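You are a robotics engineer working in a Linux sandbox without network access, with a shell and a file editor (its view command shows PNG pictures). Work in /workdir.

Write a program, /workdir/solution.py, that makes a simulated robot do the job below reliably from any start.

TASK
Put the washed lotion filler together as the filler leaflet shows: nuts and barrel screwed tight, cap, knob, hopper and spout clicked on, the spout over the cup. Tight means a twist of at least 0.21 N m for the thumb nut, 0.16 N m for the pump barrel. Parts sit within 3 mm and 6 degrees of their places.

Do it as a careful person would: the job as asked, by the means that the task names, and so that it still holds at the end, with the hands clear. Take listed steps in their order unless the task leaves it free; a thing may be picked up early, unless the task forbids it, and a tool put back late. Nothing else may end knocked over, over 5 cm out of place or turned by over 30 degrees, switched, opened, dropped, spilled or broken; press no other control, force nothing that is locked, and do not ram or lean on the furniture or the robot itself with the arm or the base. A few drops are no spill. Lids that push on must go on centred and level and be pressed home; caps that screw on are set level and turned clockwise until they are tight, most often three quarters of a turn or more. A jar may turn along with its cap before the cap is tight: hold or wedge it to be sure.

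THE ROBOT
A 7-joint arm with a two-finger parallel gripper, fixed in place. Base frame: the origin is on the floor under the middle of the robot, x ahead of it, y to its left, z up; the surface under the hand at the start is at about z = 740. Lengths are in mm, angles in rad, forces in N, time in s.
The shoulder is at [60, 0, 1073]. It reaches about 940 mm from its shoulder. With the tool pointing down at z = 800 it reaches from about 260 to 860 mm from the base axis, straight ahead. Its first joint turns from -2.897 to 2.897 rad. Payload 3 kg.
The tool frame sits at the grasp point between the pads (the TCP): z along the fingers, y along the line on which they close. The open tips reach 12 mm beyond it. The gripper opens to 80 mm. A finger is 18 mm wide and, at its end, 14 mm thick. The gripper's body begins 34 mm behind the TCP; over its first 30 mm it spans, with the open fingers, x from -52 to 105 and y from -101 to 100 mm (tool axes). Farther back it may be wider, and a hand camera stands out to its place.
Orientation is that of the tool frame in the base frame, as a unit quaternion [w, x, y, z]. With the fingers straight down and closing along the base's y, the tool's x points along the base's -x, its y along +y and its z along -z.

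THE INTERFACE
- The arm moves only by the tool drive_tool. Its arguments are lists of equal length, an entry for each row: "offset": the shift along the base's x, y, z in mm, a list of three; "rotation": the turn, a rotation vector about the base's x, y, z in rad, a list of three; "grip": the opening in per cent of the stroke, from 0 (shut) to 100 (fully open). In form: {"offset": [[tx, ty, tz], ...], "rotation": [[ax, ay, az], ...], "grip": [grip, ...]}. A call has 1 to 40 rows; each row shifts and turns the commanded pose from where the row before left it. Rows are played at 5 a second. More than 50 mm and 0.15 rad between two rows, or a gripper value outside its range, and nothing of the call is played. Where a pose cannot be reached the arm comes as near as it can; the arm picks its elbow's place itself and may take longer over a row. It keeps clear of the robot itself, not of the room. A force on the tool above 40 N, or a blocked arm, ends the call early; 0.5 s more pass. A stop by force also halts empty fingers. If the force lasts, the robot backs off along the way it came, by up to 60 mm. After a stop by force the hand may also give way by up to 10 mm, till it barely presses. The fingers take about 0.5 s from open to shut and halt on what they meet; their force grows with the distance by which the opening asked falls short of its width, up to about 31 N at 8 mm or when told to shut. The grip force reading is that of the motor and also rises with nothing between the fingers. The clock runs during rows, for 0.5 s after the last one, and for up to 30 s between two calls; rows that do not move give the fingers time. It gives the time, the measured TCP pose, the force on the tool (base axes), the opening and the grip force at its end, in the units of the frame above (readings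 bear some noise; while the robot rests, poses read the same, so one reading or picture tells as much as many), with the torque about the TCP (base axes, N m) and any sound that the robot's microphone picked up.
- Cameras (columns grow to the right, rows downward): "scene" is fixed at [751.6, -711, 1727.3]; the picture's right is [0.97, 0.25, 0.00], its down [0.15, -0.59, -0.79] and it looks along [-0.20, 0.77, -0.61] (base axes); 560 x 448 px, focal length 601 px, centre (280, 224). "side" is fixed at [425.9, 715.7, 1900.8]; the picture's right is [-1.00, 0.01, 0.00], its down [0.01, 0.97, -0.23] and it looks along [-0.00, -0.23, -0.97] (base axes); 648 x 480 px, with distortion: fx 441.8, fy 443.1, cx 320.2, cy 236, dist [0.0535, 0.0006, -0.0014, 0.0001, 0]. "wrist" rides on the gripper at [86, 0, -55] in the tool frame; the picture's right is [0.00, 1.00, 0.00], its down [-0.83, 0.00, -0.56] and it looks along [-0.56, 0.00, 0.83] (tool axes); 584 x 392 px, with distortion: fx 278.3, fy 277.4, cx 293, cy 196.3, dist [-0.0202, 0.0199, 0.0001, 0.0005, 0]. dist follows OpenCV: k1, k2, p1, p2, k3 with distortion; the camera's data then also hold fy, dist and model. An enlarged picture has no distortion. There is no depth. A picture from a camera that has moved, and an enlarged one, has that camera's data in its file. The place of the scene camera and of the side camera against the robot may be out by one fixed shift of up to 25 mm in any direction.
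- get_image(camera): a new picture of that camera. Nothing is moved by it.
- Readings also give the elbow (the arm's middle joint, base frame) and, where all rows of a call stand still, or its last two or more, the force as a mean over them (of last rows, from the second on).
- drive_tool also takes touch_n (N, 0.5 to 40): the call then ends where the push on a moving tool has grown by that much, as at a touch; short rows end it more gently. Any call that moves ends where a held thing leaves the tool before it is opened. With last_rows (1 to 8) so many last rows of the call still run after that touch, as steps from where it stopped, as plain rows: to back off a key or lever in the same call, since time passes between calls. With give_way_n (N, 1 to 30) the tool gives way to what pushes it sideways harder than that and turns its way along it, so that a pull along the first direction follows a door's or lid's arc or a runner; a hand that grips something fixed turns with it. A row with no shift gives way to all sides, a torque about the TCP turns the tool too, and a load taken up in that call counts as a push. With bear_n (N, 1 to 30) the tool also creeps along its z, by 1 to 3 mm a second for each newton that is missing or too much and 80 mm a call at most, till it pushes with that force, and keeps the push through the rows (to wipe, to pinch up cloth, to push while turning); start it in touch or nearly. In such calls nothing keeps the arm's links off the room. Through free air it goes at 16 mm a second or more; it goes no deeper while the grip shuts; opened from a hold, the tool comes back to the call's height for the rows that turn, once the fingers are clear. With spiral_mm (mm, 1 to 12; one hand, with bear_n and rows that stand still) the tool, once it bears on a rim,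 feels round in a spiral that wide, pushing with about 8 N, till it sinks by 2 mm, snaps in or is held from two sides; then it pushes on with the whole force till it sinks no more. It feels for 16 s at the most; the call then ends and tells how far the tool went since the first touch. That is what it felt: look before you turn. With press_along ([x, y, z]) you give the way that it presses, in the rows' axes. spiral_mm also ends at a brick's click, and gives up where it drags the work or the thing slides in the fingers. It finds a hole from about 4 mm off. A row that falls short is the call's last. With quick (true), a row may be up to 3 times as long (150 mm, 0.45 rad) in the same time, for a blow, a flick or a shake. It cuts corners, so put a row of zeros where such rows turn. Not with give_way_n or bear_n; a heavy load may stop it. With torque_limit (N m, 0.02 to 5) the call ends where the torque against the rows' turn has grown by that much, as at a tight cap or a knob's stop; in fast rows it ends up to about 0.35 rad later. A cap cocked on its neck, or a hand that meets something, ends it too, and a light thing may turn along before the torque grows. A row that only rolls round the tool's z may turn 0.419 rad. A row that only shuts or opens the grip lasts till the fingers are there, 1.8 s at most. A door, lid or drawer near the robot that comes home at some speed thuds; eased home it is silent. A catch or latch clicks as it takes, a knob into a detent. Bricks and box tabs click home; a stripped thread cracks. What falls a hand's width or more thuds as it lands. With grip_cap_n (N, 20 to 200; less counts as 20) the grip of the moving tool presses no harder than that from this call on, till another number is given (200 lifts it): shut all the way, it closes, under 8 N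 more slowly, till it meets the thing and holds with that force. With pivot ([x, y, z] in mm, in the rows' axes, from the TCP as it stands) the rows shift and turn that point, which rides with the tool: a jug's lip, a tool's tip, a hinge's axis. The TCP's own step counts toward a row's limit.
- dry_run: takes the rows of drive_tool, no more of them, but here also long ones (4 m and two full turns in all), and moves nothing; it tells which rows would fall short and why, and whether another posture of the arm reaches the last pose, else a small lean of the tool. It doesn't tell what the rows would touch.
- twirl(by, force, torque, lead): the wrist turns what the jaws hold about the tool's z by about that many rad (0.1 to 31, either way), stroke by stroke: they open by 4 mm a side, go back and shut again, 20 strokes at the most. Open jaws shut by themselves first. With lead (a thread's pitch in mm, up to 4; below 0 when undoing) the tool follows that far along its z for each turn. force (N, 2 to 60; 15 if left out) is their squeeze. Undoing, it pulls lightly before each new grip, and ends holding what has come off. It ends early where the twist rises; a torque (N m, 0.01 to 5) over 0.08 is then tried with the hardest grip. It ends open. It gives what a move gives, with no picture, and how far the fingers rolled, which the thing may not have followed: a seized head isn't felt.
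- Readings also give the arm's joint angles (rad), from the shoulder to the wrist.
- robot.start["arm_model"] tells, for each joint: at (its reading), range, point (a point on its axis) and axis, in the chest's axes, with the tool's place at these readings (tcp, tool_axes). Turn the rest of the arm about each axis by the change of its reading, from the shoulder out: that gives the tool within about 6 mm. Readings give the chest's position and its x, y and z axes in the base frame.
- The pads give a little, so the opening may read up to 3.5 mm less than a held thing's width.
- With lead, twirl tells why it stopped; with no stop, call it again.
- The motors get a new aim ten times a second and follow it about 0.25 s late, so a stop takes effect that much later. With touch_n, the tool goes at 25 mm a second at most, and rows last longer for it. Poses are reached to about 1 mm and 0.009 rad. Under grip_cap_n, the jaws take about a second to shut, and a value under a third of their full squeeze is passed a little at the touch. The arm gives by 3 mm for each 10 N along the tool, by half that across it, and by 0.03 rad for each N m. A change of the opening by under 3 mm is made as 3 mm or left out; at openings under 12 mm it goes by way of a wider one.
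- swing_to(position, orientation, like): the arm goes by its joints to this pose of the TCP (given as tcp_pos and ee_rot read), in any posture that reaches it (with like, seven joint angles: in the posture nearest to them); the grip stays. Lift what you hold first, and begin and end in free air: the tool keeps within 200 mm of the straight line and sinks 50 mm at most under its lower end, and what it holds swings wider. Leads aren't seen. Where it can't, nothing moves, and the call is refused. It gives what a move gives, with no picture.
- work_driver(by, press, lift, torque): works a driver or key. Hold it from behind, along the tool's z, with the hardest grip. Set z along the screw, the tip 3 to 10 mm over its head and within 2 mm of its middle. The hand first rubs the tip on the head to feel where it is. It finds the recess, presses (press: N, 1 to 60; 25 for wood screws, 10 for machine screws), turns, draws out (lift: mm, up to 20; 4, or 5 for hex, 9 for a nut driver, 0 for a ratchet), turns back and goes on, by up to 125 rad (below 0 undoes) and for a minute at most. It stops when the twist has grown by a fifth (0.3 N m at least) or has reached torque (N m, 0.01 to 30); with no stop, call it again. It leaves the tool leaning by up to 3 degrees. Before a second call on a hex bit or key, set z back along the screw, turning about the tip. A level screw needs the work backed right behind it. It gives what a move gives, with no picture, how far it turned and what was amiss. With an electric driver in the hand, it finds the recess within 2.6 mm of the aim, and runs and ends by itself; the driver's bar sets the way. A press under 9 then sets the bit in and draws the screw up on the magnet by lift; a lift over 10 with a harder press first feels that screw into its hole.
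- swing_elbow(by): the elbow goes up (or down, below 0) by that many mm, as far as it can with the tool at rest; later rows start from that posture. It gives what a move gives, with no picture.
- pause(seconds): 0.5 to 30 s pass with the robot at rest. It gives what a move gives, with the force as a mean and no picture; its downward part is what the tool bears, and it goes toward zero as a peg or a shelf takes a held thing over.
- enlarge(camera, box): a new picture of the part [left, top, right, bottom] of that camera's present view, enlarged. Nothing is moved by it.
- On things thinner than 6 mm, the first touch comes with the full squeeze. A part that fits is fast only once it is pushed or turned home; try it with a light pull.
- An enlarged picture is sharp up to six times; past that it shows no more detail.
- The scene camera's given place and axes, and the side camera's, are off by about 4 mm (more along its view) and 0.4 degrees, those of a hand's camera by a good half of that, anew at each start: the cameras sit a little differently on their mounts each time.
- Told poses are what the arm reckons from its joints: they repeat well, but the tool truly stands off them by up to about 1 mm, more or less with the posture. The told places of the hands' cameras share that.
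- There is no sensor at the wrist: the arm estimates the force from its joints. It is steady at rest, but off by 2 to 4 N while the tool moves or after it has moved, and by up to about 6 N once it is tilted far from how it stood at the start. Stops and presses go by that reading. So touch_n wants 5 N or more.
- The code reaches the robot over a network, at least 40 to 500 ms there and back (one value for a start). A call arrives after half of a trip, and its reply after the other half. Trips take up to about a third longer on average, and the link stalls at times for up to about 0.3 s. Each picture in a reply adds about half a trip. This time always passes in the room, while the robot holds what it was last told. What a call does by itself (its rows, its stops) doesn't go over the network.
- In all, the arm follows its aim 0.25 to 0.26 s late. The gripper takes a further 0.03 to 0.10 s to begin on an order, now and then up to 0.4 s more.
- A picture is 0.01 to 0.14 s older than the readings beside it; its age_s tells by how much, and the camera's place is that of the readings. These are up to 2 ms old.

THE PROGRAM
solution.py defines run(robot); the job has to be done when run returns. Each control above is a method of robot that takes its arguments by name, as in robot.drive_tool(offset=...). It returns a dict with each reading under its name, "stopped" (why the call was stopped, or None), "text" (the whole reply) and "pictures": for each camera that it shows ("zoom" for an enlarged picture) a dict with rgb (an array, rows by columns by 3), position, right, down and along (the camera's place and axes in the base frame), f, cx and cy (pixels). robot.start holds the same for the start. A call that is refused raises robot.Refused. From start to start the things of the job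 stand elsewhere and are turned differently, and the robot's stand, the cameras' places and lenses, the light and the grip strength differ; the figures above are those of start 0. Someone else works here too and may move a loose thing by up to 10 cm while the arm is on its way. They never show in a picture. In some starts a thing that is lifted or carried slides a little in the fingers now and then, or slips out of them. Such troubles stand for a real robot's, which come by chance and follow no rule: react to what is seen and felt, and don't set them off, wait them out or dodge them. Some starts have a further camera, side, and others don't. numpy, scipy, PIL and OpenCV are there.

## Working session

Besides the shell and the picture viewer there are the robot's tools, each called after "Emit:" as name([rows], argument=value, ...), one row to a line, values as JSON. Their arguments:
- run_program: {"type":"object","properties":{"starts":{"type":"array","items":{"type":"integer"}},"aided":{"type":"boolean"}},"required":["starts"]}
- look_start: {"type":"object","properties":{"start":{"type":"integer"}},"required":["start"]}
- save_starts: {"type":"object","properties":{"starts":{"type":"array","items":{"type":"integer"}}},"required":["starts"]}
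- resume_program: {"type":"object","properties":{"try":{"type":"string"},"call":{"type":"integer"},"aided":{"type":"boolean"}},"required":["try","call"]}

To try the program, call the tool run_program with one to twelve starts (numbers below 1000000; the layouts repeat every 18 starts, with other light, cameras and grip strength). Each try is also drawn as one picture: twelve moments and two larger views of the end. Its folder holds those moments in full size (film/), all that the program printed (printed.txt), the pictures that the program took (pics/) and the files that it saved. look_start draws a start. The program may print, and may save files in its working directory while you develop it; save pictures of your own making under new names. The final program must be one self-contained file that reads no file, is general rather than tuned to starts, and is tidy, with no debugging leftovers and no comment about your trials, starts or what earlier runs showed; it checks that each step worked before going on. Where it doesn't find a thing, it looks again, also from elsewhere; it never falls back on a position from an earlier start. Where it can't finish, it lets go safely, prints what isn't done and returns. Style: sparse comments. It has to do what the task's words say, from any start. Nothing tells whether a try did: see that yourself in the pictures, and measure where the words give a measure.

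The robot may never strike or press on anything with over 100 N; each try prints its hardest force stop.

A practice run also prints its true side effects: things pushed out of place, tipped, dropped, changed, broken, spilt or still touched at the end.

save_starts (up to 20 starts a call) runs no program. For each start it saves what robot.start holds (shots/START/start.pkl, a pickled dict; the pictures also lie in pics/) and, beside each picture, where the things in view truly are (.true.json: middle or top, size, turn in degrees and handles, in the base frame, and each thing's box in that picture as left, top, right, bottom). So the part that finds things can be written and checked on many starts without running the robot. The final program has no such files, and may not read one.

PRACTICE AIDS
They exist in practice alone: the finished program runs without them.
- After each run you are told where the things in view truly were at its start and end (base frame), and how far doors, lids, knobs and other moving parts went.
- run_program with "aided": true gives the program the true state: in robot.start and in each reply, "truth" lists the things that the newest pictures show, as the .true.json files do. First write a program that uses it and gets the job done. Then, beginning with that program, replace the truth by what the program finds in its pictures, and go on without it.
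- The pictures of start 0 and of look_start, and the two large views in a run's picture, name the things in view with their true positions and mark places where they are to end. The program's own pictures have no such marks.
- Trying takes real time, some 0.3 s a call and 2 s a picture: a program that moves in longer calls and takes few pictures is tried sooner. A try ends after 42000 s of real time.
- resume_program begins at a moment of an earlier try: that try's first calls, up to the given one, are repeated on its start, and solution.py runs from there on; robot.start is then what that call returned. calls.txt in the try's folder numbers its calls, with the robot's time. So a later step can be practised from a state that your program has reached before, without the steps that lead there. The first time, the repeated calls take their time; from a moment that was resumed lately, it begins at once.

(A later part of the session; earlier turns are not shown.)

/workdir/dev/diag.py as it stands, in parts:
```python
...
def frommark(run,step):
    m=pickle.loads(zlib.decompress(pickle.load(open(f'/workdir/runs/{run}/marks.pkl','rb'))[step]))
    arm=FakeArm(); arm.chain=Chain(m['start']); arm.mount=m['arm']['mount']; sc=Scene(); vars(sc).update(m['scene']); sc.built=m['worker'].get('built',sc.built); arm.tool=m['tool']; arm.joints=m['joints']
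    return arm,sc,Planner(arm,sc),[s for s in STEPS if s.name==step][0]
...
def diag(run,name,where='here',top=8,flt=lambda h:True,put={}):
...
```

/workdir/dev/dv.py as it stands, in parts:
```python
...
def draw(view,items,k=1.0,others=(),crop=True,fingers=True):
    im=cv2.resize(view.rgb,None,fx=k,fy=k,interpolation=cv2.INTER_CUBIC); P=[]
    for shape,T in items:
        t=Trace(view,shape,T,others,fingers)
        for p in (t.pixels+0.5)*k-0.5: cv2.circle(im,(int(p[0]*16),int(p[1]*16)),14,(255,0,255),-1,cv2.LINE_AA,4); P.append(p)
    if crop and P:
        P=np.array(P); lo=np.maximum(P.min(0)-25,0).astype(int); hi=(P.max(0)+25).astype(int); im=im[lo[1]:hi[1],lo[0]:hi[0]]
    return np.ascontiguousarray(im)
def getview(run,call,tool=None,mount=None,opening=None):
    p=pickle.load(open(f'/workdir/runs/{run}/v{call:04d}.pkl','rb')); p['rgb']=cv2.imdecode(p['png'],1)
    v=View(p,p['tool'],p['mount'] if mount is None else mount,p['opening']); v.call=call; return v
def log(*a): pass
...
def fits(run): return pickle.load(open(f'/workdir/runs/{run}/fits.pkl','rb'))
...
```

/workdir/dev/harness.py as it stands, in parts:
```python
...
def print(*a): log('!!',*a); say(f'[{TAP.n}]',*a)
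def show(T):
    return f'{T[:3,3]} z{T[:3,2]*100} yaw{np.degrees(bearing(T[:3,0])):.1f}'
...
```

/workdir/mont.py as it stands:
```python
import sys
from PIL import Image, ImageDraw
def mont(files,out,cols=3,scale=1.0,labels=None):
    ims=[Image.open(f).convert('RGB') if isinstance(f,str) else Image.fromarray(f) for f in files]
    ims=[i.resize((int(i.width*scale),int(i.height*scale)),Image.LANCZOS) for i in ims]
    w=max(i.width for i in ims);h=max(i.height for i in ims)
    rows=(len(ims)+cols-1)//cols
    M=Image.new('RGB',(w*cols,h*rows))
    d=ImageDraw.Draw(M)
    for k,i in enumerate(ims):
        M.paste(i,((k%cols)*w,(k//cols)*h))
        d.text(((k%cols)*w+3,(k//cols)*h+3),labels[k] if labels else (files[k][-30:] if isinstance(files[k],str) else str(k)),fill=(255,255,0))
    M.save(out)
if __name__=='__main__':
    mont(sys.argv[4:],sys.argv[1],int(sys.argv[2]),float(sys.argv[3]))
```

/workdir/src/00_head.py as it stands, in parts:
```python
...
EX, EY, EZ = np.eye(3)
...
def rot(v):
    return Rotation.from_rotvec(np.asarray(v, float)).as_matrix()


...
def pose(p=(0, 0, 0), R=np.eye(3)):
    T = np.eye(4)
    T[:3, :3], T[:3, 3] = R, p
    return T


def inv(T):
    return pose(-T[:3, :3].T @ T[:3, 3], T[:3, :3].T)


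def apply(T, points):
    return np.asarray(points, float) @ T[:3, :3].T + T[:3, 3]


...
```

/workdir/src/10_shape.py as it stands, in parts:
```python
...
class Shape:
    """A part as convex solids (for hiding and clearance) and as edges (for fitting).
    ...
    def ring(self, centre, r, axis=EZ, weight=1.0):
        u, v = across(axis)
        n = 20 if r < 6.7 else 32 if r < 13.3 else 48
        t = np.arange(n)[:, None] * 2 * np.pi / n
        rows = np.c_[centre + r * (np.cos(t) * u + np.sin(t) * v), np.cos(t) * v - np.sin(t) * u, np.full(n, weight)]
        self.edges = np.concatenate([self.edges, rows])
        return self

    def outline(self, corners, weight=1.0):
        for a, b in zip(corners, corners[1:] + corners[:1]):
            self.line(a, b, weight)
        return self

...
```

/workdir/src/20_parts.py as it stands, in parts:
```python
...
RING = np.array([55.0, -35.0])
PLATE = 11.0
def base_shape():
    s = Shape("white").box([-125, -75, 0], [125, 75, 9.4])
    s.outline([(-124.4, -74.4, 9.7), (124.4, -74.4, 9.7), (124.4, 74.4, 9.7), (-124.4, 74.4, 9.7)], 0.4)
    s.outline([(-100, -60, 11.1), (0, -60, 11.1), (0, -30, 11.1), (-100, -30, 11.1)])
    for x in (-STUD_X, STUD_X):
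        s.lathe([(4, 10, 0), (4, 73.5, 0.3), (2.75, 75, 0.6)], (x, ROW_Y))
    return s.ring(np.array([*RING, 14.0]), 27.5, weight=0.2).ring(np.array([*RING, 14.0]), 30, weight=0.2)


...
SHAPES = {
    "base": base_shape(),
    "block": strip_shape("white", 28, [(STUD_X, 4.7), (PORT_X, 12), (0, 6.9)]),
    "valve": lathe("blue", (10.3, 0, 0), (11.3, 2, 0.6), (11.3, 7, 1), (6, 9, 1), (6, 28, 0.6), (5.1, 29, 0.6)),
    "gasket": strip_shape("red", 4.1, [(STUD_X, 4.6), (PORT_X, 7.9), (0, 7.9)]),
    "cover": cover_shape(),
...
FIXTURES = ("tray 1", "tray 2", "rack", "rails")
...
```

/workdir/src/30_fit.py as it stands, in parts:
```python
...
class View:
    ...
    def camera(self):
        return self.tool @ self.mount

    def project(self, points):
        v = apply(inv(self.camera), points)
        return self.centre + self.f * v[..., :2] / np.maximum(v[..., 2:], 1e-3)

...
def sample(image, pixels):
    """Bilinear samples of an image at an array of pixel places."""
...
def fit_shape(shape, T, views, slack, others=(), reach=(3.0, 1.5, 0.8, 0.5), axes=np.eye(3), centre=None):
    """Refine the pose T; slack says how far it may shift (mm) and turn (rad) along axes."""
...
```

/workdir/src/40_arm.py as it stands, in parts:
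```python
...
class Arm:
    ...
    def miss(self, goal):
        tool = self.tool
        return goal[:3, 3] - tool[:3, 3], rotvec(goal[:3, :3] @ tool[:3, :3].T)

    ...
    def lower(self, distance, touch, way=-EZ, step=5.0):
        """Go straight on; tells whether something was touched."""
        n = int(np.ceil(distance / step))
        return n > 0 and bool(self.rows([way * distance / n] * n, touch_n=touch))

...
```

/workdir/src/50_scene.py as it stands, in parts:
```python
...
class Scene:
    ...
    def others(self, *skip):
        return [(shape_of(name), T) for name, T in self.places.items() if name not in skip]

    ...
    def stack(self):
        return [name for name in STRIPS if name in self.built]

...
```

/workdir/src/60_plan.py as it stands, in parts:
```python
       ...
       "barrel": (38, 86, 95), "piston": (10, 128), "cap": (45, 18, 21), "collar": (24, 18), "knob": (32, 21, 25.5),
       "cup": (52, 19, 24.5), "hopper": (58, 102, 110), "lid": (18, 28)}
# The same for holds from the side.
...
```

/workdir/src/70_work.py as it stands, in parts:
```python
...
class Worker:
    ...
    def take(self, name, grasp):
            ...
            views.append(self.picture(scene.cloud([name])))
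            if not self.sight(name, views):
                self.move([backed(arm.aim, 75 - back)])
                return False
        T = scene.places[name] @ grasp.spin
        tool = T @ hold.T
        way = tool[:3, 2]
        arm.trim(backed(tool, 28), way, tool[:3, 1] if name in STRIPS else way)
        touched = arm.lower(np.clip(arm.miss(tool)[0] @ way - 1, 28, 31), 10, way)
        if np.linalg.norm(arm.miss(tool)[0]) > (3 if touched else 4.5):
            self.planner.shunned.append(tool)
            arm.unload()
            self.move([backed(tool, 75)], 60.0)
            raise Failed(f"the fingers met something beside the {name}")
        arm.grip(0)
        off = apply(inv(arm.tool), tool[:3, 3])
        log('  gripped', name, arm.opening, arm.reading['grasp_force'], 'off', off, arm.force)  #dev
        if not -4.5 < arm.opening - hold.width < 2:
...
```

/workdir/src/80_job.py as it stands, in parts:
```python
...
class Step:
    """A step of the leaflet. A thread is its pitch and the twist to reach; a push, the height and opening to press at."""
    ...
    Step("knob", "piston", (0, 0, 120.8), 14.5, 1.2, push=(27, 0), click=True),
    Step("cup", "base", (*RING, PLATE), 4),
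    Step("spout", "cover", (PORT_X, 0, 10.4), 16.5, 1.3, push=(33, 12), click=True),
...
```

View /tmp/f.png

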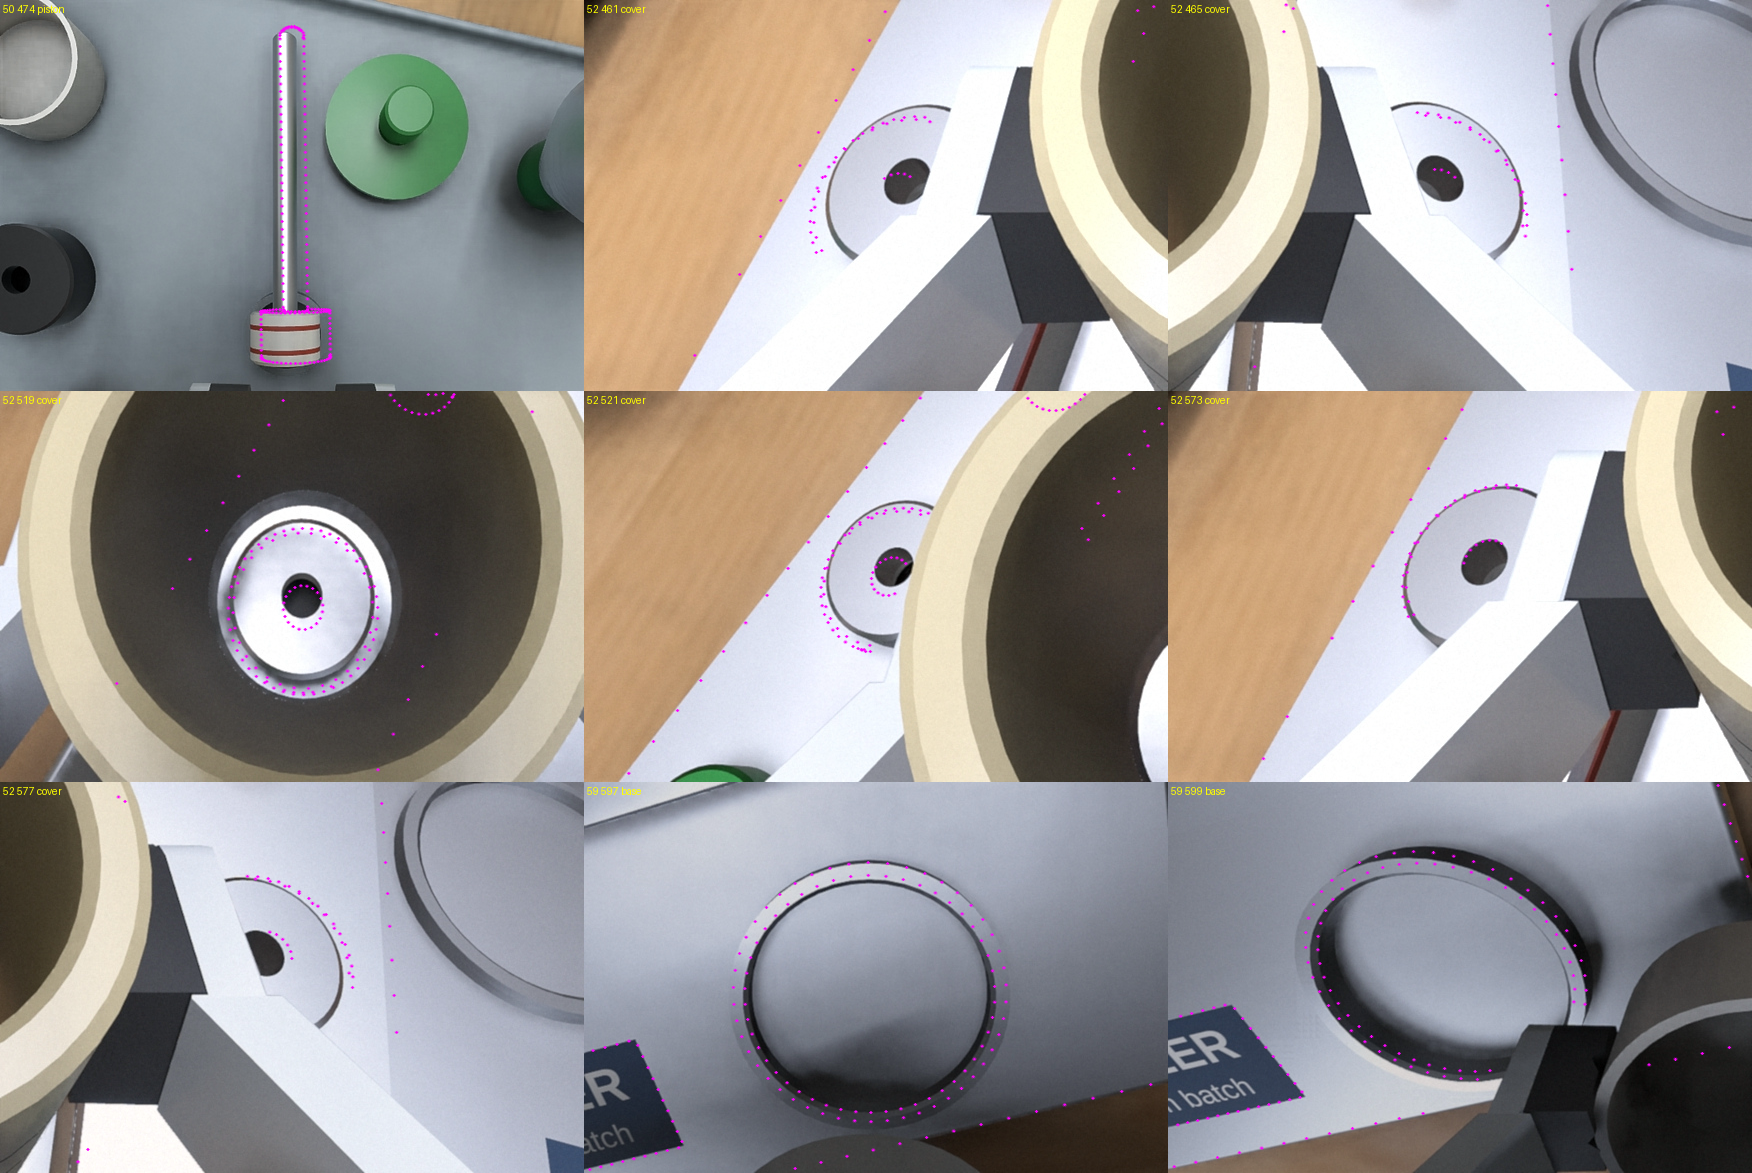

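```bash
cd /workdir && export OMP_NUM_THREADS=1 && cat src/30_fit.py; grep -h "gripped" runs/036_*/log.txt | sed 's/.*gripped //; s/\[ */[/g' | python3 -c "
import sys,re,numpy as np
z=[]
for l in sys.stdin:
    v=[float(x) for x in re.findall(r'-?\d+\.?\d*',l.split('off')[1])]; z.append(v[:3])
z=np.array(z); print(len(z),z.mean(0),z.std(0)); print(np.percentile(z[:,2],[0,2,10,25,50,75,90,98,100]))"
```

```text
# ---------------------------------------------------------------- fitting shapes to pictures

LINEAR = (((np.arange(256) + 14) / 269) ** 2.4).astype(np.float32)


class View:
    """One undistorted picture of the wrist camera, with the tool pose at which it was taken."""

    def __init__(self, picture, tool, mount, opening):
        self.rgb = np.ascontiguousarray(picture["rgb"])
        self.f = float(picture["f"])
        self.centre = np.array([picture["cx"], picture["cy"]], float) - 0.5
        self.size = np.array(self.rgb.shape[1::-1])
        self.tool, self.mount, self.opening, self.loads = tool, mount, opening, []
        self.light = cv2.GaussianBlur(LINEAR[self.rgb], (0, 0), 0.9)

    @property
    def camera(self):
        return self.tool @ self.mount

    def project(self, points):
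        v = apply(inv(self.camera), points)
        return self.centre + self.f * v[..., :2] / np.maximum(v[..., 2:], 1e-3)

    def scale(self, point):
        """Pixels per millimetre at a point."""
        return self.f / max(apply(inv(self.camera), point)[2], 20.0)

    def inside(self, pixels, margin=2):
        return np.all((pixels > margin) & (pixels < self.size - 1 - margin), axis=-1)

    def rays(self, pixels):
        pixels = np.asarray(pixels, float)
        v = np.concatenate([(pixels - self.centre) / self.f, np.ones(pixels.shape[:-1] + (1,))], -1)
        return v @ self.camera[:3, :3].T

    def on_plane(self, pixels, z):
        eye, d = self.camera[:3, 3], self.rays(pixels)
        return eye + d * (z - eye[2]) / np.minimum(d[..., 2:], -1e-3)

    def hidden(self, points, others=(), fingers=True):
        eye = self.camera[:3, 3]
        hidden = ~self.inside(self.project(points))
        blockers = [(shape, T, 0.6) for shape, T in others] + [(shape, self.tool @ T, 1.5) for shape, T in self.loads]
        if fingers:
            blockers.append((finger_shape(round(self.opening)), self.tool, 0.8))
        for shape, T, grow in blockers:
            back = inv(T)
            hidden |= shape.hides(apply(back, points), apply(back, eye), grow)
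        return hidden


def sample(image, pixels):
    """Bilinear samples of an image at an array of pixel places."""
    flat = np.ascontiguousarray(pixels, np.float32).reshape(-1, 2)
    n = len(flat)
    if not n:
        return np.zeros(pixels.shape[:-1] + image.shape[2:], image.dtype)
    grid = np.resize(flat, (n // 512 + 1, 512, 2))
    out = cv2.remap(image, grid, None, cv2.INTER_LINEAR, borderMode=cv2.BORDER_REPLICATE)
    return out.reshape((-1,) + image.shape[2:])[:n].reshape(pixels.shape[:-1] + image.shape[2:])


class Trace:
    """The visible edge points of a shape in one view, and the picture's edges next to them."""

    def __init__(self, view, shape, T, others=(), fingers=True):
        self.view = view
        eye = apply(inv(T), view.camera[:3, 3])
        rows = shape.contour(eye)
        rows = rows[~shape.hides(rows[:, :3], eye)]
        rows[:, 6] *= np.linalg.norm(np.cross(rows[:, 3:6], unit(eye - rows[:, :3])), axis=1)
        self.total = np.abs(rows[:, 6]).sum()
        rows = rows[~view.hidden(apply(T, rows[:, :3]), others, fingers)]
        self.points, self.weight, self.streak = rows[:, :3], np.abs(rows[:, 6]), rows[:, 6] < 0
        self.pixels = view.project(apply(T, self.points))
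        self.along = unit(view.project(apply(T, self.points + 0.1 * rows[:, 3:6])) - self.pixels)
        self.normal, self.stride = self.along[:, ::-1] * [1, -1], np.where(self.streak, 3.0, 1.0)
        self.scale = view.scale(apply(T, shape.edges[:, :3].mean(axis=0)))

    def profile(self, reach):
        """Slope of the light, and its contrast, along each normal from -reach to reach strides."""
        s = np.arange(-reach - 1, reach + 2)[None, :, None, None] * self.stride[:, None, None, None]
        t = np.array([-2.0, 0.0, 2.0])[None, None, :, None]
        places = self.pixels[:, None, None] + s * self.normal[:, None, None] + t * self.along[:, None, None]
        light = sample(self.view.light, places).mean(axis=2)
        slope = (light[:, 2:] - light[:, :-2]) / 2
        level = light[:, 1:-1] * 0.7 + light[:, 1:-1].mean(axis=-1, keepdims=True) * 0.3 + 0.004
        slope, contrast = np.linalg.norm(slope, axis=-1), 56 * np.linalg.norm(slope / level ** 0.78, axis=-1)
        if self.streak.any():
            beside = np.array([-4.0, -1.3, 0, 1.3, 4.0])[:, None] * self.scale * self.normal[self.streak, None, None]
            light = np.log(sample(self.view.light, places[self.streak, 1:-1, 1:2] + beside).mean(axis=-1) + 0.02)
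            slope[self.streak] = light @ [-0.5, 0.33, 0.34, 0.33, -0.5]
            contrast[self.streak] = 25 * (light[..., 1:4].mean(axis=-1) - light[..., [0, 4]].max(axis=-1))
        return slope, contrast

    def search(self, reach):
        """Keep the three best edges within reach (pixels) of each point."""
        reach = int(np.ceil(reach)) + 1
        g, contrast = self.profile(reach)
        left, mid, right = g[:, :-2], g[:, 1:-1], g[:, 2:]
        peak = np.where((mid > left) & (mid >= right) & (contrast[:, 1:-1] > 1.5), contrast[:, 1:-1], 0.0)
        fine = 0.5 * (left - right) / np.minimum(left - 2 * mid + right, -1e-9)
        place = np.arange(1 - reach, reach) + np.clip(fine, -0.5, 0.5)
        best = np.argsort(-peak, axis=1)[:, :3]
        strength = np.take_along_axis(peak, best, 1)
        self.found = np.take_along_axis(place, best, 1)
        self.trust = strength / (strength + 4) * np.sqrt(strength / np.maximum(strength[:, :1], 1e-6))

    def offsets(self, T):
        moved = self.view.project(apply(T, self.points))
        return np.sum((moved - self.pixels) * self.normal, axis=1) / self.stride

    def match(self, offsets, width):
        """Each point's miss to its likeliest edge, and the weight of that match."""
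        miss = self.found - offsets[:, None]
        likely = self.trust / (1 + (miss / width) ** 2) ** 2
        k = np.argmax(likely, axis=1)[:, None]
        return np.take_along_axis(miss, k, 1)[:, 0], np.take_along_axis(likely, k, 1)[:, 0] * self.weight


def settle(traces, offsets_at, slack, start, width, rounds=4):
    """Robust Gauss-Newton on parameters x, each held to zero as tightly as its slack says."""
    x, slack = np.array(start, float), np.asarray(slack, float)
    free = np.flatnonzero(slack > 0)
    here = offsets_at(x)
    steps = np.minimum(slack, 1.0) * 1e-3
    slopes = [offsets_at(x + steps[k] * np.eye(len(x))[k]) for k in free]
    J = [np.stack([(s[i] - here[i]) / steps[k] for k, s in zip(free, slopes)], 1) for i in range(len(traces))]
    dx = np.zeros(len(free))
    for _ in range(rounds):
        H, g = np.diag(1 / slack[free] ** 2), -(x[free] + dx) / slack[free] ** 2
        for trace, at, j in zip(traces, here, J):
            miss, weight = trace.match(at + j @ dx, max(width * trace.scale, 0.8))
            weight = weight * 0.25 / (1 + (0.12 * trace.scale) ** 2)
            H, g = H + (j.T * weight) @ j, g + j.T @ (weight * miss)
        dx = dx + np.linalg.solve(H, g)
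    x[free] += dx
    return x


class Fit:
    def __init__(self, T, score, seen):
        self.T, self.score, self.seen = T, score, seen


def nudge(T, x, centre, axes=np.eye(3)):
    return shifted(turned(T, axes @ x[3:6], centre), axes @ x[:3])


def judge(shape, T, views, others=(), fingers=True):
    """The share of the shape's visible edges that the pictures bear out, and how much is visible."""
    hit = count = total = 0.0
    for view in views:
        trace = Trace(view, shape, T, others, fingers)
        total += trace.total
        if len(trace.points):
            width = max(0.45 * trace.scale, 1.45)
            trace.search(2 * width)
            near = np.exp(-0.5 * (trace.found / width) ** 2) * np.minimum(trace.trust / 0.55, 1.0)
            hit += near.max(axis=1) @ trace.weight
            count += trace.weight.sum()
    return Fit(T, hit / max(count, 12.0), count / max(total, 1e-6))


def fit_shape(shape, T, views, slack, others=(), reach=(3.0, 1.5, 0.8, 0.5), axes=np.eye(3), centre=None):
    """Refine the pose T; slack says how far it may shift (mm) and turn (rad) along axes."""
    centre = apply(T, shape.edges[:, :3].mean(axis=0)) if centre is None else centre

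    def refine(T):
        x = np.zeros(6)
        for r in reach:
            traces = [Trace(view, shape, nudge(T, x, centre, axes), others) for view in views]
            traces = [t for t in traces if len(t.points) > 5]
            if not traces:
                break
            for t in traces:
                t.search(max(1.3 * r * t.scale, 2.5))
            x = settle(traces, lambda x: [t.offsets(nudge(T, x, centre, axes)) for t in traces], slack, x, 0.6 * r)
        return judge(shape, nudge(T, x, centre, axes), views, others)

    fits = [refine(T @ pose(R=rot(EZ * turn))) for turn in shape.turns]
    return max(fits, key=lambda fit: fit.score + 0.02 * (fit is fits[0]))


def calibrate(mount, views):
    """Correct the camera's mount, which all views share, by views of the finger pads; tells how well they fit."""
    first, x = mount.copy(), np.zeros(6)

    def offsets(x, traces):
        mount[:] = nudge(first, x, first[:3, 3])
        return [trace.offsets(trace.view.tool) for trace in traces]

    for r in (5, 3, 2, 1.2, 0.8, 0.5, 0.35):
        traces = [Trace(view, pad_shape(view.opening), view.tool, fingers=False) for view in views]
        for t in traces:
            t.search(max(1.3 * r * t.scale, 2.5))
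        x = settle(traces, lambda x: offsets(x, traces), [3.0] * 3 + [0.005] * 3, x, 0.6 * r)
        offsets(x, [])
    return np.mean([judge(pad_shape(view.opening), view.tool, [view], fingers=False).score for view in views])
227 [-0.01696035 -0.01502203 -0.26471366] [0.37288613 0.40663373 0.6917661 ]
[-2.27   -1.6048 -1.12   -0.67   -0.3     0.17    0.624   1.1632  1.94  ]
```

```bash
cd /workdir && cat src/10_shape.py; grep -h "sink gap" runs/03[16]_*/log.txt | wc -l; for d in runs/036_*; do awk '/== mark cup/{f=1} /== mark spout/{f=0} f&&/gripped|sink|plan/{print}' $d/log.txt | sed 's/  */ /g' | cut -c1-130 | head -4; done
```

```text
# ---------------------------------------------------------------- shapes

SIDES = 20


class Shape:
    """A part as convex solids (for hiding and clearance) and as edges (for fitting).

    An edge of negative weight is the bright streak by which a polished tube shows from afar.
    From close by that streak can pass for an outline, so fits start from each of the turns.
    """

    def __init__(self, tint="grey"):
        self.tint, self.tints, self.bore, self.turns = tint, [], 0.0, (0.0,)
        self.faces = np.zeros((0, SIDES + 2, 4))
        self.skin = np.zeros((0, 3))
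        self.edges = np.zeros((0, 7))
        self.limbs = []

    def paint(self, tint):
        self.tint = tint
        return self

    def _solid(self, normals, through, skin):
        self.tints.append(self.tint)
        planes = np.c_[normals, -np.sum(normals * through, axis=1)]
        self.faces = np.concatenate([self.faces, np.resize(planes, (1, SIDES + 2, 4))])
        self.skin = np.concatenate([self.skin, skin])
        return self

    def line(self, a, b, weight=1.0, step=3.0):
        a, b = np.asarray(a, float), np.asarray(b, float)
        n = int(np.clip(np.linalg.norm(b - a) / step + 0.37, 3, 36))
        t = (np.arange(n)[:, None] + 0.5) / n
        rows = np.c_[a + t * (b - a), np.tile(unit(b - a), (n, 1)), np.full(n, weight)]
        self.edges = np.concatenate([self.edges, rows])
        return self

    def ring(self, centre, r, axis=EZ, weight=1.0):
        u, v = across(axis)
        n = 20 if r < 6.7 else 32 if r < 13.3 else 48
        t = np.arange(n)[:, None] * 2 * np.pi / n
        rows = np.c_[centre + r * (np.cos(t) * u + np.sin(t) * v), np.cos(t) * v - np.sin(t) * u, np.full(n, weight)]
        self.edges = np.concatenate([self.edges, rows])
        return self

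    def outline(self, corners, weight=1.0):
        for a, b in zip(corners, corners[1:] + corners[:1]):
            self.line(a, b, weight)
        return self

    def cone(self, a, b, ra, rb, weight=1.0):
        a, b = np.asarray(a, float), np.asarray(b, float)
        axis, length = unit(b - a), np.linalg.norm(b - a)
        u, v = across(axis)
        t = np.arange(SIDES)[:, None] * 2 * np.pi / SIDES
        out = np.cos(t) * u + np.sin(t) * v
        normals = np.vstack([unit(out * length + axis * (ra - rb)), -axis, axis])
        through = np.vstack([a + out * ra * np.cos(np.pi / SIDES), a, b])
        skin = [a + s * (b - a) + out[::1 if ra + rb > 13 else 2] * (ra + s * (rb - ra))
                for s in np.linspace(0, 1, int(length / 7) + 2)]
        if weight and length > 2.2:
            self.limbs.append((a, b, ra, rb, weight))
        return self._solid(normals, through, np.vstack(skin + [a, b]))

    def box(self, low, high, T=np.eye(4), weight=0.0):
        low, high = np.asarray(low, float), np.asarray(high, float)
        axes = [np.linspace(a, b, int((b - a) / 8) + 2) for a, b in zip(low, high)]
        grid = np.stack(np.meshgrid(*axes, indexing="ij"), -1).reshape(-1, 3)
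        grid = grid[np.any((grid == low) | (grid == high), axis=1)]
        if weight:
            corners = [(low[0], low[1]), (high[0], low[1]), (high[0], high[1]), (low[0], high[1])]
            self.outline([(x, y, high[2]) for x, y in corners], weight)
            self.outline([(x, y, low[2]) for x, y in corners], weight * 0.3)
            if high[2] - low[2] > 12:
                for x, y in corners:
                    self.line((x, y, low[2]), (x, y, high[2]), weight)
        normals = np.vstack([-np.eye(3), np.eye(3)]) @ T[:3, :3].T
        return self._solid(normals, apply(T, [low] * 3 + [high] * 3), apply(T, grid))

    def lathe(self, profile, at=(0, 0), limbs=1.0):
        """A body of revolution from rows of (radius, height, weight of the ring there)."""
        for (r0, z0, _), (r1, z1, _) in zip(profile, profile[1:]):
            if z1 > z0:
                self.cone((*at, z0), (*at, z1), r0, r1, limbs)
        for r, z, weight in profile:
            if weight:
                self.ring(np.array([*at, z]), r, weight=weight)
        return self

    def add(self, other, offset):
        self.faces = np.concatenate([self.faces, other.faces - np.eye(4)[3] * (other.faces[..., :3] @ offset)[..., None]])
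        self.skin = np.concatenate([self.skin, other.skin + offset])
        self.edges = np.concatenate([self.edges, other.edges + np.r_[offset, np.zeros(4)]])
        self.limbs += [(a + offset, b + offset, *rest) for a, b, *rest in other.limbs]
        return self

    def contour(self, eye):
        """Edge points, tangents and weights, with the outlines of round sides seen from eye."""
        sides = Shape()
        for a, b, ra, rb, weight in self.limbs:
            axis, length = unit(b - a), np.linalg.norm(b - a)
            h = (eye - a) @ axis
            out = eye - a - h * axis
            c = (ra + (rb - ra) * h / length) / max(np.linalg.norm(out), 1e-6)
            if abs(c) < 0.98:
                out = unit(out)
                side = np.sqrt(1 - c * c) * np.cross(axis, out)
                streak = weight < 0 and np.linalg.norm(eye - a) > 260
                for d in (c * out + side, c * out - side):
                    sides.line(a + ra * d, b + rb * d, weight if weight > 0 else 0.2 if streak else 0.7, step=2.0)
                if streak:
                    sides.line(a + ra * out, b + rb * out, weight, step=2.0)
        return np.concatenate([self.edges, sides.edges])

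    def crossings(self, points, eye, grow=-0.25):
        """For each solid, the share of each point's way to eye at which it leaves the solid, or 0."""
        shares = np.zeros((len(self.faces), len(points)))
        for k, planes in enumerate(self.faces):
            at = points @ planes[:, :3].T + planes[:, 3] - grow
            end = planes[:, :3] @ eye + planes[:, 3] - grow
            t = at / np.where(at == end, 1e-9, at - end)
            enter = np.where(at > 0, np.where(end > 0, 2.0, t), 0.0).max(axis=1)
            leave = np.where((at <= 0) & (end > 0), t, 1.0).min(axis=1)
            shares[k] = leave * (enter < leave)
        return shares

    def hides(self, points, eye, grow=-0.25):
        return self.crossings(points, eye, grow).any(axis=0)

    def hull(self):
        return ConvexHull(self.skin).equations

    def middle(self):
        return (self.skin.min(axis=0) + self.skin.max(axis=0)) / 2

    def balance(self):
        return self.skin.mean(axis=0)

    def rested(self, T, floor):
        """The pose T tipped onto the side that is under its middle, and set down at the height floor."""
        normals = self.hull[:, :3]
        side = normals[np.argmax(normals @ T[2, :3] / (normals @ self.balance + self.hull[:, 3]))]
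        T = turned(T, swing(T[:3, :3] @ side, -EZ), apply(T, self.middle))
        return shifted(T, EZ * (floor - apply(T, self.skin)[:, 2].min()))

    def distance(self, points):
        """A lower bound on each point's distance from the shape, below zero inside it."""
        flat = self.faces.reshape(-1, 4).astype(np.float32)
        d = flat[:, :3] @ np.asarray(points, np.float32).T + flat[:, 3:]
        return d.reshape(len(self.faces), SIDES + 2, -1).max(axis=1).min(axis=0)

466
[595 1466s] plan cup merit 0.82 seat (array([ 0. , 0. , 20.55]), 0.2, [12.0, 12.0], [0.82])
[605 1484s] gripped cup 50.8 29.0 off [-0.19 -0.09 0.34] [-0.65 -0.72 2.36]
[623 1521s] sink gap -0.31 off [ 0.15 -0.23] [-1.6 -0.6 3.9]
[556 1470s] plan cup merit 0.85 seat (array([ 0., 0., 19.]), 0.0, [12.0, 12.0], [0.85])
[565 1488s] gripped cup 49.9 28.1 off [-0.13 0.06 0.25] [ 0.05 -0.01 2.6 ]
[583 1522s] sink gap -0.83 off [-0.06 0.41] [-0.8 -1.3 5.9]
[580 1424s] plan cup merit 0.91 seat (array([ 0., 0., 19.]), 0.0, [12.0, 12.0], [0.91])
[590 1444s] gripped cup 50.0 29.8 off [-0.19 0.19 0.49] [0.64 0.32 1.64]
[608 1474s] sink gap -1.05 off [0.69 0.58] [ 0.5 -1. 3. ]
[505 1421s] plan cup merit 0.62 seat (array([ 0. , 0. , 21.75]), 0.46, [12.0, 12.0], [0.62])
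[515 1443s] gripped cup 49.3 31.0 off [-0.01 0.08 0.16] [-0.17 -0.76 0.61]
[526 1461s] sink gap 0.32 off [ 0.37 -0.06] [-2.1 -1. 0.6]
[604 1526s] plan cup merit 0.83 seat (array([ 0., 0., 19.]), 0.0, [12.0, 12.0], [0.83])
[613 1544s] gripped cup 50.8 26.1 off [ 0.12 0.3 -0.39] [ 1.11 -0.52 0.56]
[631 1579s] sink gap 0.42 off [-0.05 -0.06] [-0.9 0.8 1.3]
[855 2041s] plan cup merit 1.00 seat (array([ 0., 0., 19.]), 0.0, [12.0, 12.0], [1.0])
[865 2061s] gripped cup 50.2 44.1 off [-0.34 -0.07 0.1 ] [0.73 0.39 1.15]
[884 2089s] sink gap 2.81 off [0.25 0.43] [ 0.5 -0.5 -0.1]
[885 2091s] sink gap 0.11 off [0.36 0.3 ] [-0.8 -2.4 8.3]
[586 1466s] plan cup merit 0.82 seat (array([ 0. , 0. , 20.55]), 0.2, [12.0, 12.0], [0.82])
[596 1484s] gripped cup 51.0 26.4 off [ 0.12 0.15 -1.28] [-0.47 0.8 1.47]
[609 1508s] sink gap 1.16 off [0.21 0.38] [-0.7 -0.6 1.8]
[540 1328s] plan cup merit 0.55 seat (array([ 0. , 0. , 20.55]), 0.2, [12.0, 12.0], [0.55])
[549 1345s] gripped cup 50.8 33.1 off [-0.46 -0.1 1.21] [0.54 0.62 0.83]
[562 1368s] sink gap -0.52 off [ 0.37 -0.08] [ 1.2 -0.4 3.2]
[582 1600s] plan cup merit 0.79 seat (array([ 0. , 0. , 20.55]), 0.2, [12.0, 12.0], [0.79])
[591 1619s] gripped cup 50.8 40.5 off [ 0.18 -0.74 -2.23] [-0.26 -0.81 -2.32]
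[604 1646s] sink gap 3.03 off [-0.43 0.51] [-1.1 -2.5 -2.7]
[605 1648s] sink gap 2.03 off [-0.73 0.31] [-0.8 -1. -0.3]
[577 1462s] plan cup merit 0.62 seat (array([ 0. , 0. , 21.75]), 0.46, [12.0, 12.0], [0.62])
[585 1480s] gripped cup 50.2 36.8 off [-0.94 0.88 -0.17] [-2.44 -1.91 -0.45]
[598 1498s] sink gap -0.10 off [-0.18 -0.59] [-2.1 -1.5 -1.4]
[516 1383s] plan cup merit 0.92 seat (array([ 0., 0., 19.]), 0.0, [12.0, 12.0], [0.92])
[525 1402s] gripped cup 49.9 27.2 off [-0.45 -0.13 1.12] [-0.72 1.95 1.69]
[540 1427s] sink gap -0.89 off [0.31 0.53] [-1.6 0.6 5.3]
```

```bash
cd /workdir && export OMP_NUM_THREADS=1 && cat > /tmp/a.py <<'E'
exec(open('/workdir/dev/dv.py').read())
import matplotlib; matplotlib.use('Agg'); import matplotlib.pyplot as plt
E
cat > /tmp/a.py <<'E'
exec(open('/workdir/dev/dv.py').read())
rs=np.arange(24,33.1,0.25); zs=np.arange(8,19.1,0.5); M=np.zeros((len(zs),len(rs))); n=0
label=Shape().outline([(-100, -60, 11.1), (0, -60, 11.1), (0, -30, 11.1), (-100, -30, 11.1)])
for run in sorted(os.path.basename(d) for d in glob.glob('/workdir/runs/03[16]_*')):
    F=fits(run)
    base=[f for f in F if f[1]=='base' and len(f[3])==2 and f[3][0][0]>450]
    for f in base[:1]:
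        views=[getview(run,*v) for v in f[3]]; T=f[2]
        for v in views:
            eye=v.camera[:3,3]; t=np.arange(90)*2*np.pi/90
            m=np.zeros_like(M)
            for i,z in enumerate(zs):
                P=apply(T,np.stack([RING[0]+rs[:,None]*np.cos(t),RING[1]+rs[:,None]*np.sin(t),np.full((len(rs),90),z)],-1))
                P2=apply(T,np.stack([RING[0]+(rs[:,None]+.3)*np.cos(t),RING[1]+(rs[:,None]+.3)*np.sin(t),np.full((len(rs),90),z)],-1))
                P1=2*P-P2
                a,b=sample(v.light,v.project(P1)).mean(-1),sample(v.light,v.project(P2)).mean(-1)
                m[i]=np.minimum(np.abs(np.log(a+.01)-np.log(b+.01)),0.25).mean(1)
            M+=m; n+=1
M/=n; print(n); print('   ',' '.join('%4.1f'%r for r in rs[4:32]))
for z,row in zip(zs,M): print('%4.1f'%z,' '.join('%4d'%(1000*x) for x in row[4:32]))
E
python3 /tmp/a.py
```

```text
44
    25.0 25.2 25.5 25.8 26.0 26.2 26.5 26.8 27.0 27.2 27.5 27.8 28.0 28.2 28.5 28.8 29.0 29.2 29.5 29.8 30.0 30.2 30.5 30.8 31.0 31.2 31.5 31.8
 8.0   72   79   85   90   95   99  103  107  108  110  113  116  117  116  117  115  119  121  117  109  102   95   86   79   73   70   66   63
 8.5   74   82   88   93   99  105  111  117  119  121  122  124  122  115  106  100   98  102  107  108  107   99   89   82   77   72   68   66
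 9.0   77   85   92   98  105  113  120  127  132  136  133  126  115  102   90   81   81   88  101  108  110  106   96   87   81   76   72   70
 9.5   81   90   98  106  113  121  130  142  149  145  133  115   98   82   74   73   75   82   92  104  113  114  106   95   87   82   79   76
10.0   89   98  107  114  122  134  146  155  151  137  115   93   79   72   72   73   76   79   85   97  110  117  117  106   97   90   83   79
10.5   99  109  115  129  142  150  155  148  132  107   90   82   77   75   76   77   78   81   82   89  105  119  125  120  107   93   84   76
11.0  111  123  135  148  153  152  144  120   97   88   84   82   82   82   81   81   81   83   85   90  101  117  128  125  111   93   81   74
11.5  129  139  148  153  149  138  115   95   86   80   82   85   87   88   88   86   86   89   95   98  102  109  114  115  107   95   84   78
12.0  138  147  148  143  133  120  102   88   83   80   82   86   90   93   94   96   97  101  104  102   96   95   97  100  103   99   94   87
12.5  135  139  137  133  124  112   98   88   85   83   85   87   92   97  105  110  112  109  102   93   86   84   90   96  100  101   96   87
13.0  115  126  131  128  121  110   98   91   91   91   92   93   98  107  114  113  111  103   93   85   83   86   91   95   95   91   86   80
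13.5   99  111  123  125  121  113  103  101  102  105  108  111  111  106  102  100   96   94   95   93   91   89   88   86   82   78   75   74
14.0   86   97  110  120  121  118  115  117  124  131  131  120  106   91   79   77   85   98  105  102   94   84   77   73   73   71   70   72
14.5   75   81   97  110  121  131  137  152  159  151  132  108   85   71   68   75   86   95  102  100   90   76   69   69   71   71   72   75
15.0   68   72   81  101  131  154  177  181  170  148  113   87   75   76   78   79   76   76   81   85   85   81   74   71   74   78   84   85
15.5   64   69   81  109  147  184  186  175  152  128  109  100   96   88   78   67   54   46   53   70   83   91   90   86   91   95   89   73
16.0   72   85  103  126  152  170  163  144  135  139  141  132  109   81   58   40   31   31   36   55   79  103  121  123  109   86   63   50
16.5   92  103  116  127  132  129  127  141  156  163  168  141   97   55   34   26   23   25   30   49   86  125  143  133   96   61   48   44
17.0  102  107  108  109  111  116  130  151  166  170  156  120   81   45   30   24   25   32   44   64   90  117  122  108   86   65   50   44
17.5   96   95   99  107  115  122  139  146  148  144  128  102   76   55   39   36   40   46   56   68   77   86   91   90   82   73   62   49
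18.0   90   98  107  112  117  125  127  126  122  118  108   94   77   64   62   57   52   49   52   58   63   67   72   73   73   72   68   60
18.5   99  105  109  109  112  111  109  109  106  101   96   92   86   81   71   63   56   51   50   51   53   55   60   61   63   67   68   65
19.0  102  103  100  100  101  100   97   96   96   98   96   92   85   77   69   62   60   56   50   48   48   49   51   55   56   60   63   65
```

```bash
cd /workdir && export OMP_NUM_THREADS=1 && mkdir -p old/src_036 && cp src/*.py old/src_036/ && python3 - <<'E'
import re
def sub(f,a,b):
    s=open(f).read(); assert s.count(a)==1,(f,a,s.count(a)); open(f,'w').write(s.replace(a,b))
sub('src/20_parts.py','''    return s.ring(np.array([*RING, 14.0]), 27.5, weight=0.2).ring(np.array([*RING, 14.0]), 30, weight=0.2)
''','''    for r, z, weight in ((26.4, 15.3, 0.7), (27.2, 16.6, 0.7), (30.5, 16.6, 0.7)):
        s.ring(np.array([*RING, z]), r, weight=weight)
    s.skin = np.vstack([s.skin, s.edges[-48:, :3]])
    return s
''')
sub('src/60_plan.py','"cup": (52, 19, 24.5)','"cup": (52, 22, 25)')
sub('src/80_job.py','Step("cup", "base", (*RING, PLATE), 4)','Step("cup", "base", (*RING, PLATE), 6)')
sub('src/70_work.py','''        touched = arm.lower(np.clip(arm.miss(tool)[0] @ way - 1, 28, 31), 10, way)
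''','''        left = np.clip(arm.miss(tool)[0] @ way, 24, 32)
        touched = arm.lower(np.clip(28, left - 1, left + 0.5), 10, way)
''')
sub('src/30_fit.py','''def fit_shape(shape, T, views, slack, others=(), reach=(3.0, 1.5, 0.8, 0.5), axes=np.eye(3), centre=None):
    """Refine the pose T; slack says how far it may shift (mm) and turn (rad) along axes."""
    centre = apply(T, shape.edges[:, :3].mean(axis=0)) if centre is None else centre

    def refine(T):
        x = np.zeros(6)
        for r in reach:
''','''def fit_shape(shape, T, views, slack, others=(), reach=(3.0, 1.5, 0.8, 0.5), axes=np.eye(3), centre=None, hop=0.0):
    """Refine the pose T; slack says how far it may shift (mm) and turn (rad) along axes.

    A poor fit is begun anew from a hop to each side.
    """
    centre = apply(T, shape.edges[:, :3].mean(axis=0)) if centre is None else centre

    def refine(T, x=np.zeros(6), reach=reach):
        for r in reach:
''')
sub('src/30_fit.py','''    fits = [refine(T @ pose(R=rot(EZ * turn))) for turn in shape.turns]
''','''    fits = [refine(T @ pose(R=rot(EZ * turn))) for turn in shape.turns]
    if hop and max(fit.score for fit in fits) < 0.75:
        fits += [refine(T, side * hop * np.eye(6)[k], reach[-3:]) for k in range(3) if slack[k] >= 1 for side in (1, -1)]
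''')
E
cat > /tmp/a.py <<'E'
exec(open('/workdir/dev/diag.py').read())
import time
arm,sc,pl,st=frommark('036_start50','piston')
F=fits('036_start50'); f=[f for f in F if f[1]=='piston' and f[3][-1][0]==474][0]; views=[getview('036_start50',*v) for v in f[3]]
sc.places['piston']=f[2]; sh=SHAPES['piston']; others=sc.others('piston','rails')
for hop in (0,2.5,4):
    t=time.time(); fit=fit_shape(sh,f[2],views,(5,5,3,.15,.15,.05),others,(5,3,1.5,.8,.5),hop=hop); print(hop,show(fit.T),fit.score,time.time()-t)
ims=[draw(views[-1],[(sh,fit.T)],1.5)]
arm,sc,pl,st=frommark('036_start52','barrel'); F=fits('036_start52')
g=[f for f in F if f[0]=='hand' and f[1]=='barrel']
for c in (465,521,577,634):
    f=[f for f in F if f[1]=='cover' and f[3][-1][0]==c][0]; views=[getview('036_start52',*v) for v in f[3]]
    h=[x for x in g if x[3][0][0]<c][-1]; grip=inv(h[3][0][1])@h[2]
    for v in views: v.loads=[(SHAPES['barrel'],grip)]
    for hop in (0,2,3):
        fit=fit_shape(SHAPES['cover'],sc.places['cover'],views,(2,2,1,0,0,0),sc.others('cover','barrel',*FIXTURES),hop=hop); print(c,hop,(fit.T-sc.places['cover'])[:3,3],round(fit.score,2),round(fit.seen,3))
    ims+=[draw(v,[(SHAPES['cover'],fit.T)],1,crop=False) for v in views]
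mont(ims,'/tmp/f.png',3,1.0,['']*len(ims))
E
python3 /tmp/a.py
```

```text
0 [556.96 252.92 763.1 ] z[-86.13  49.02 -13.37] yaw-32.1 0.6236710177910253 0.04283857345581055
2.5 [556.96 252.92 763.1 ] z[-86.13  49.02 -13.37] yaw-32.1 0.6236710177910253 0.1944265365600586
4 [554.57 248.92 760.99] z[-85.67  50.41 -10.87] yaw-27.2 0.9261675900151458 0.19614815711975098
465 0 [ 0.35  0.24 -0.04] 0.51 0.023
465 2 [ 0.35  0.24 -0.04] 0.51 0.023
465 3 [ 0.35  0.24 -0.04] 0.51 0.023
521 0 [0. 0. 0.] 0.0 0.002
521 2 [-2.  0.  0.] 0.07 0.002
521 3 [0. 0. 0.] 0.0 0.002
577 0 [ 0.24 -0.93 -1.32] 0.98 0.028
577 2 [ 0.24 -0.93 -1.32] 0.98 0.028
577 3 [ 0.24 -0.93 -1.32] 0.98 0.028
634 0 [-0.35 -0.25 -1.55] 0.97 0.022
634 2 [-0.35 -0.25 -1.55] 0.97 0.022
634 3 [-0.35 -0.25 -1.55] 0.97 0.022
```

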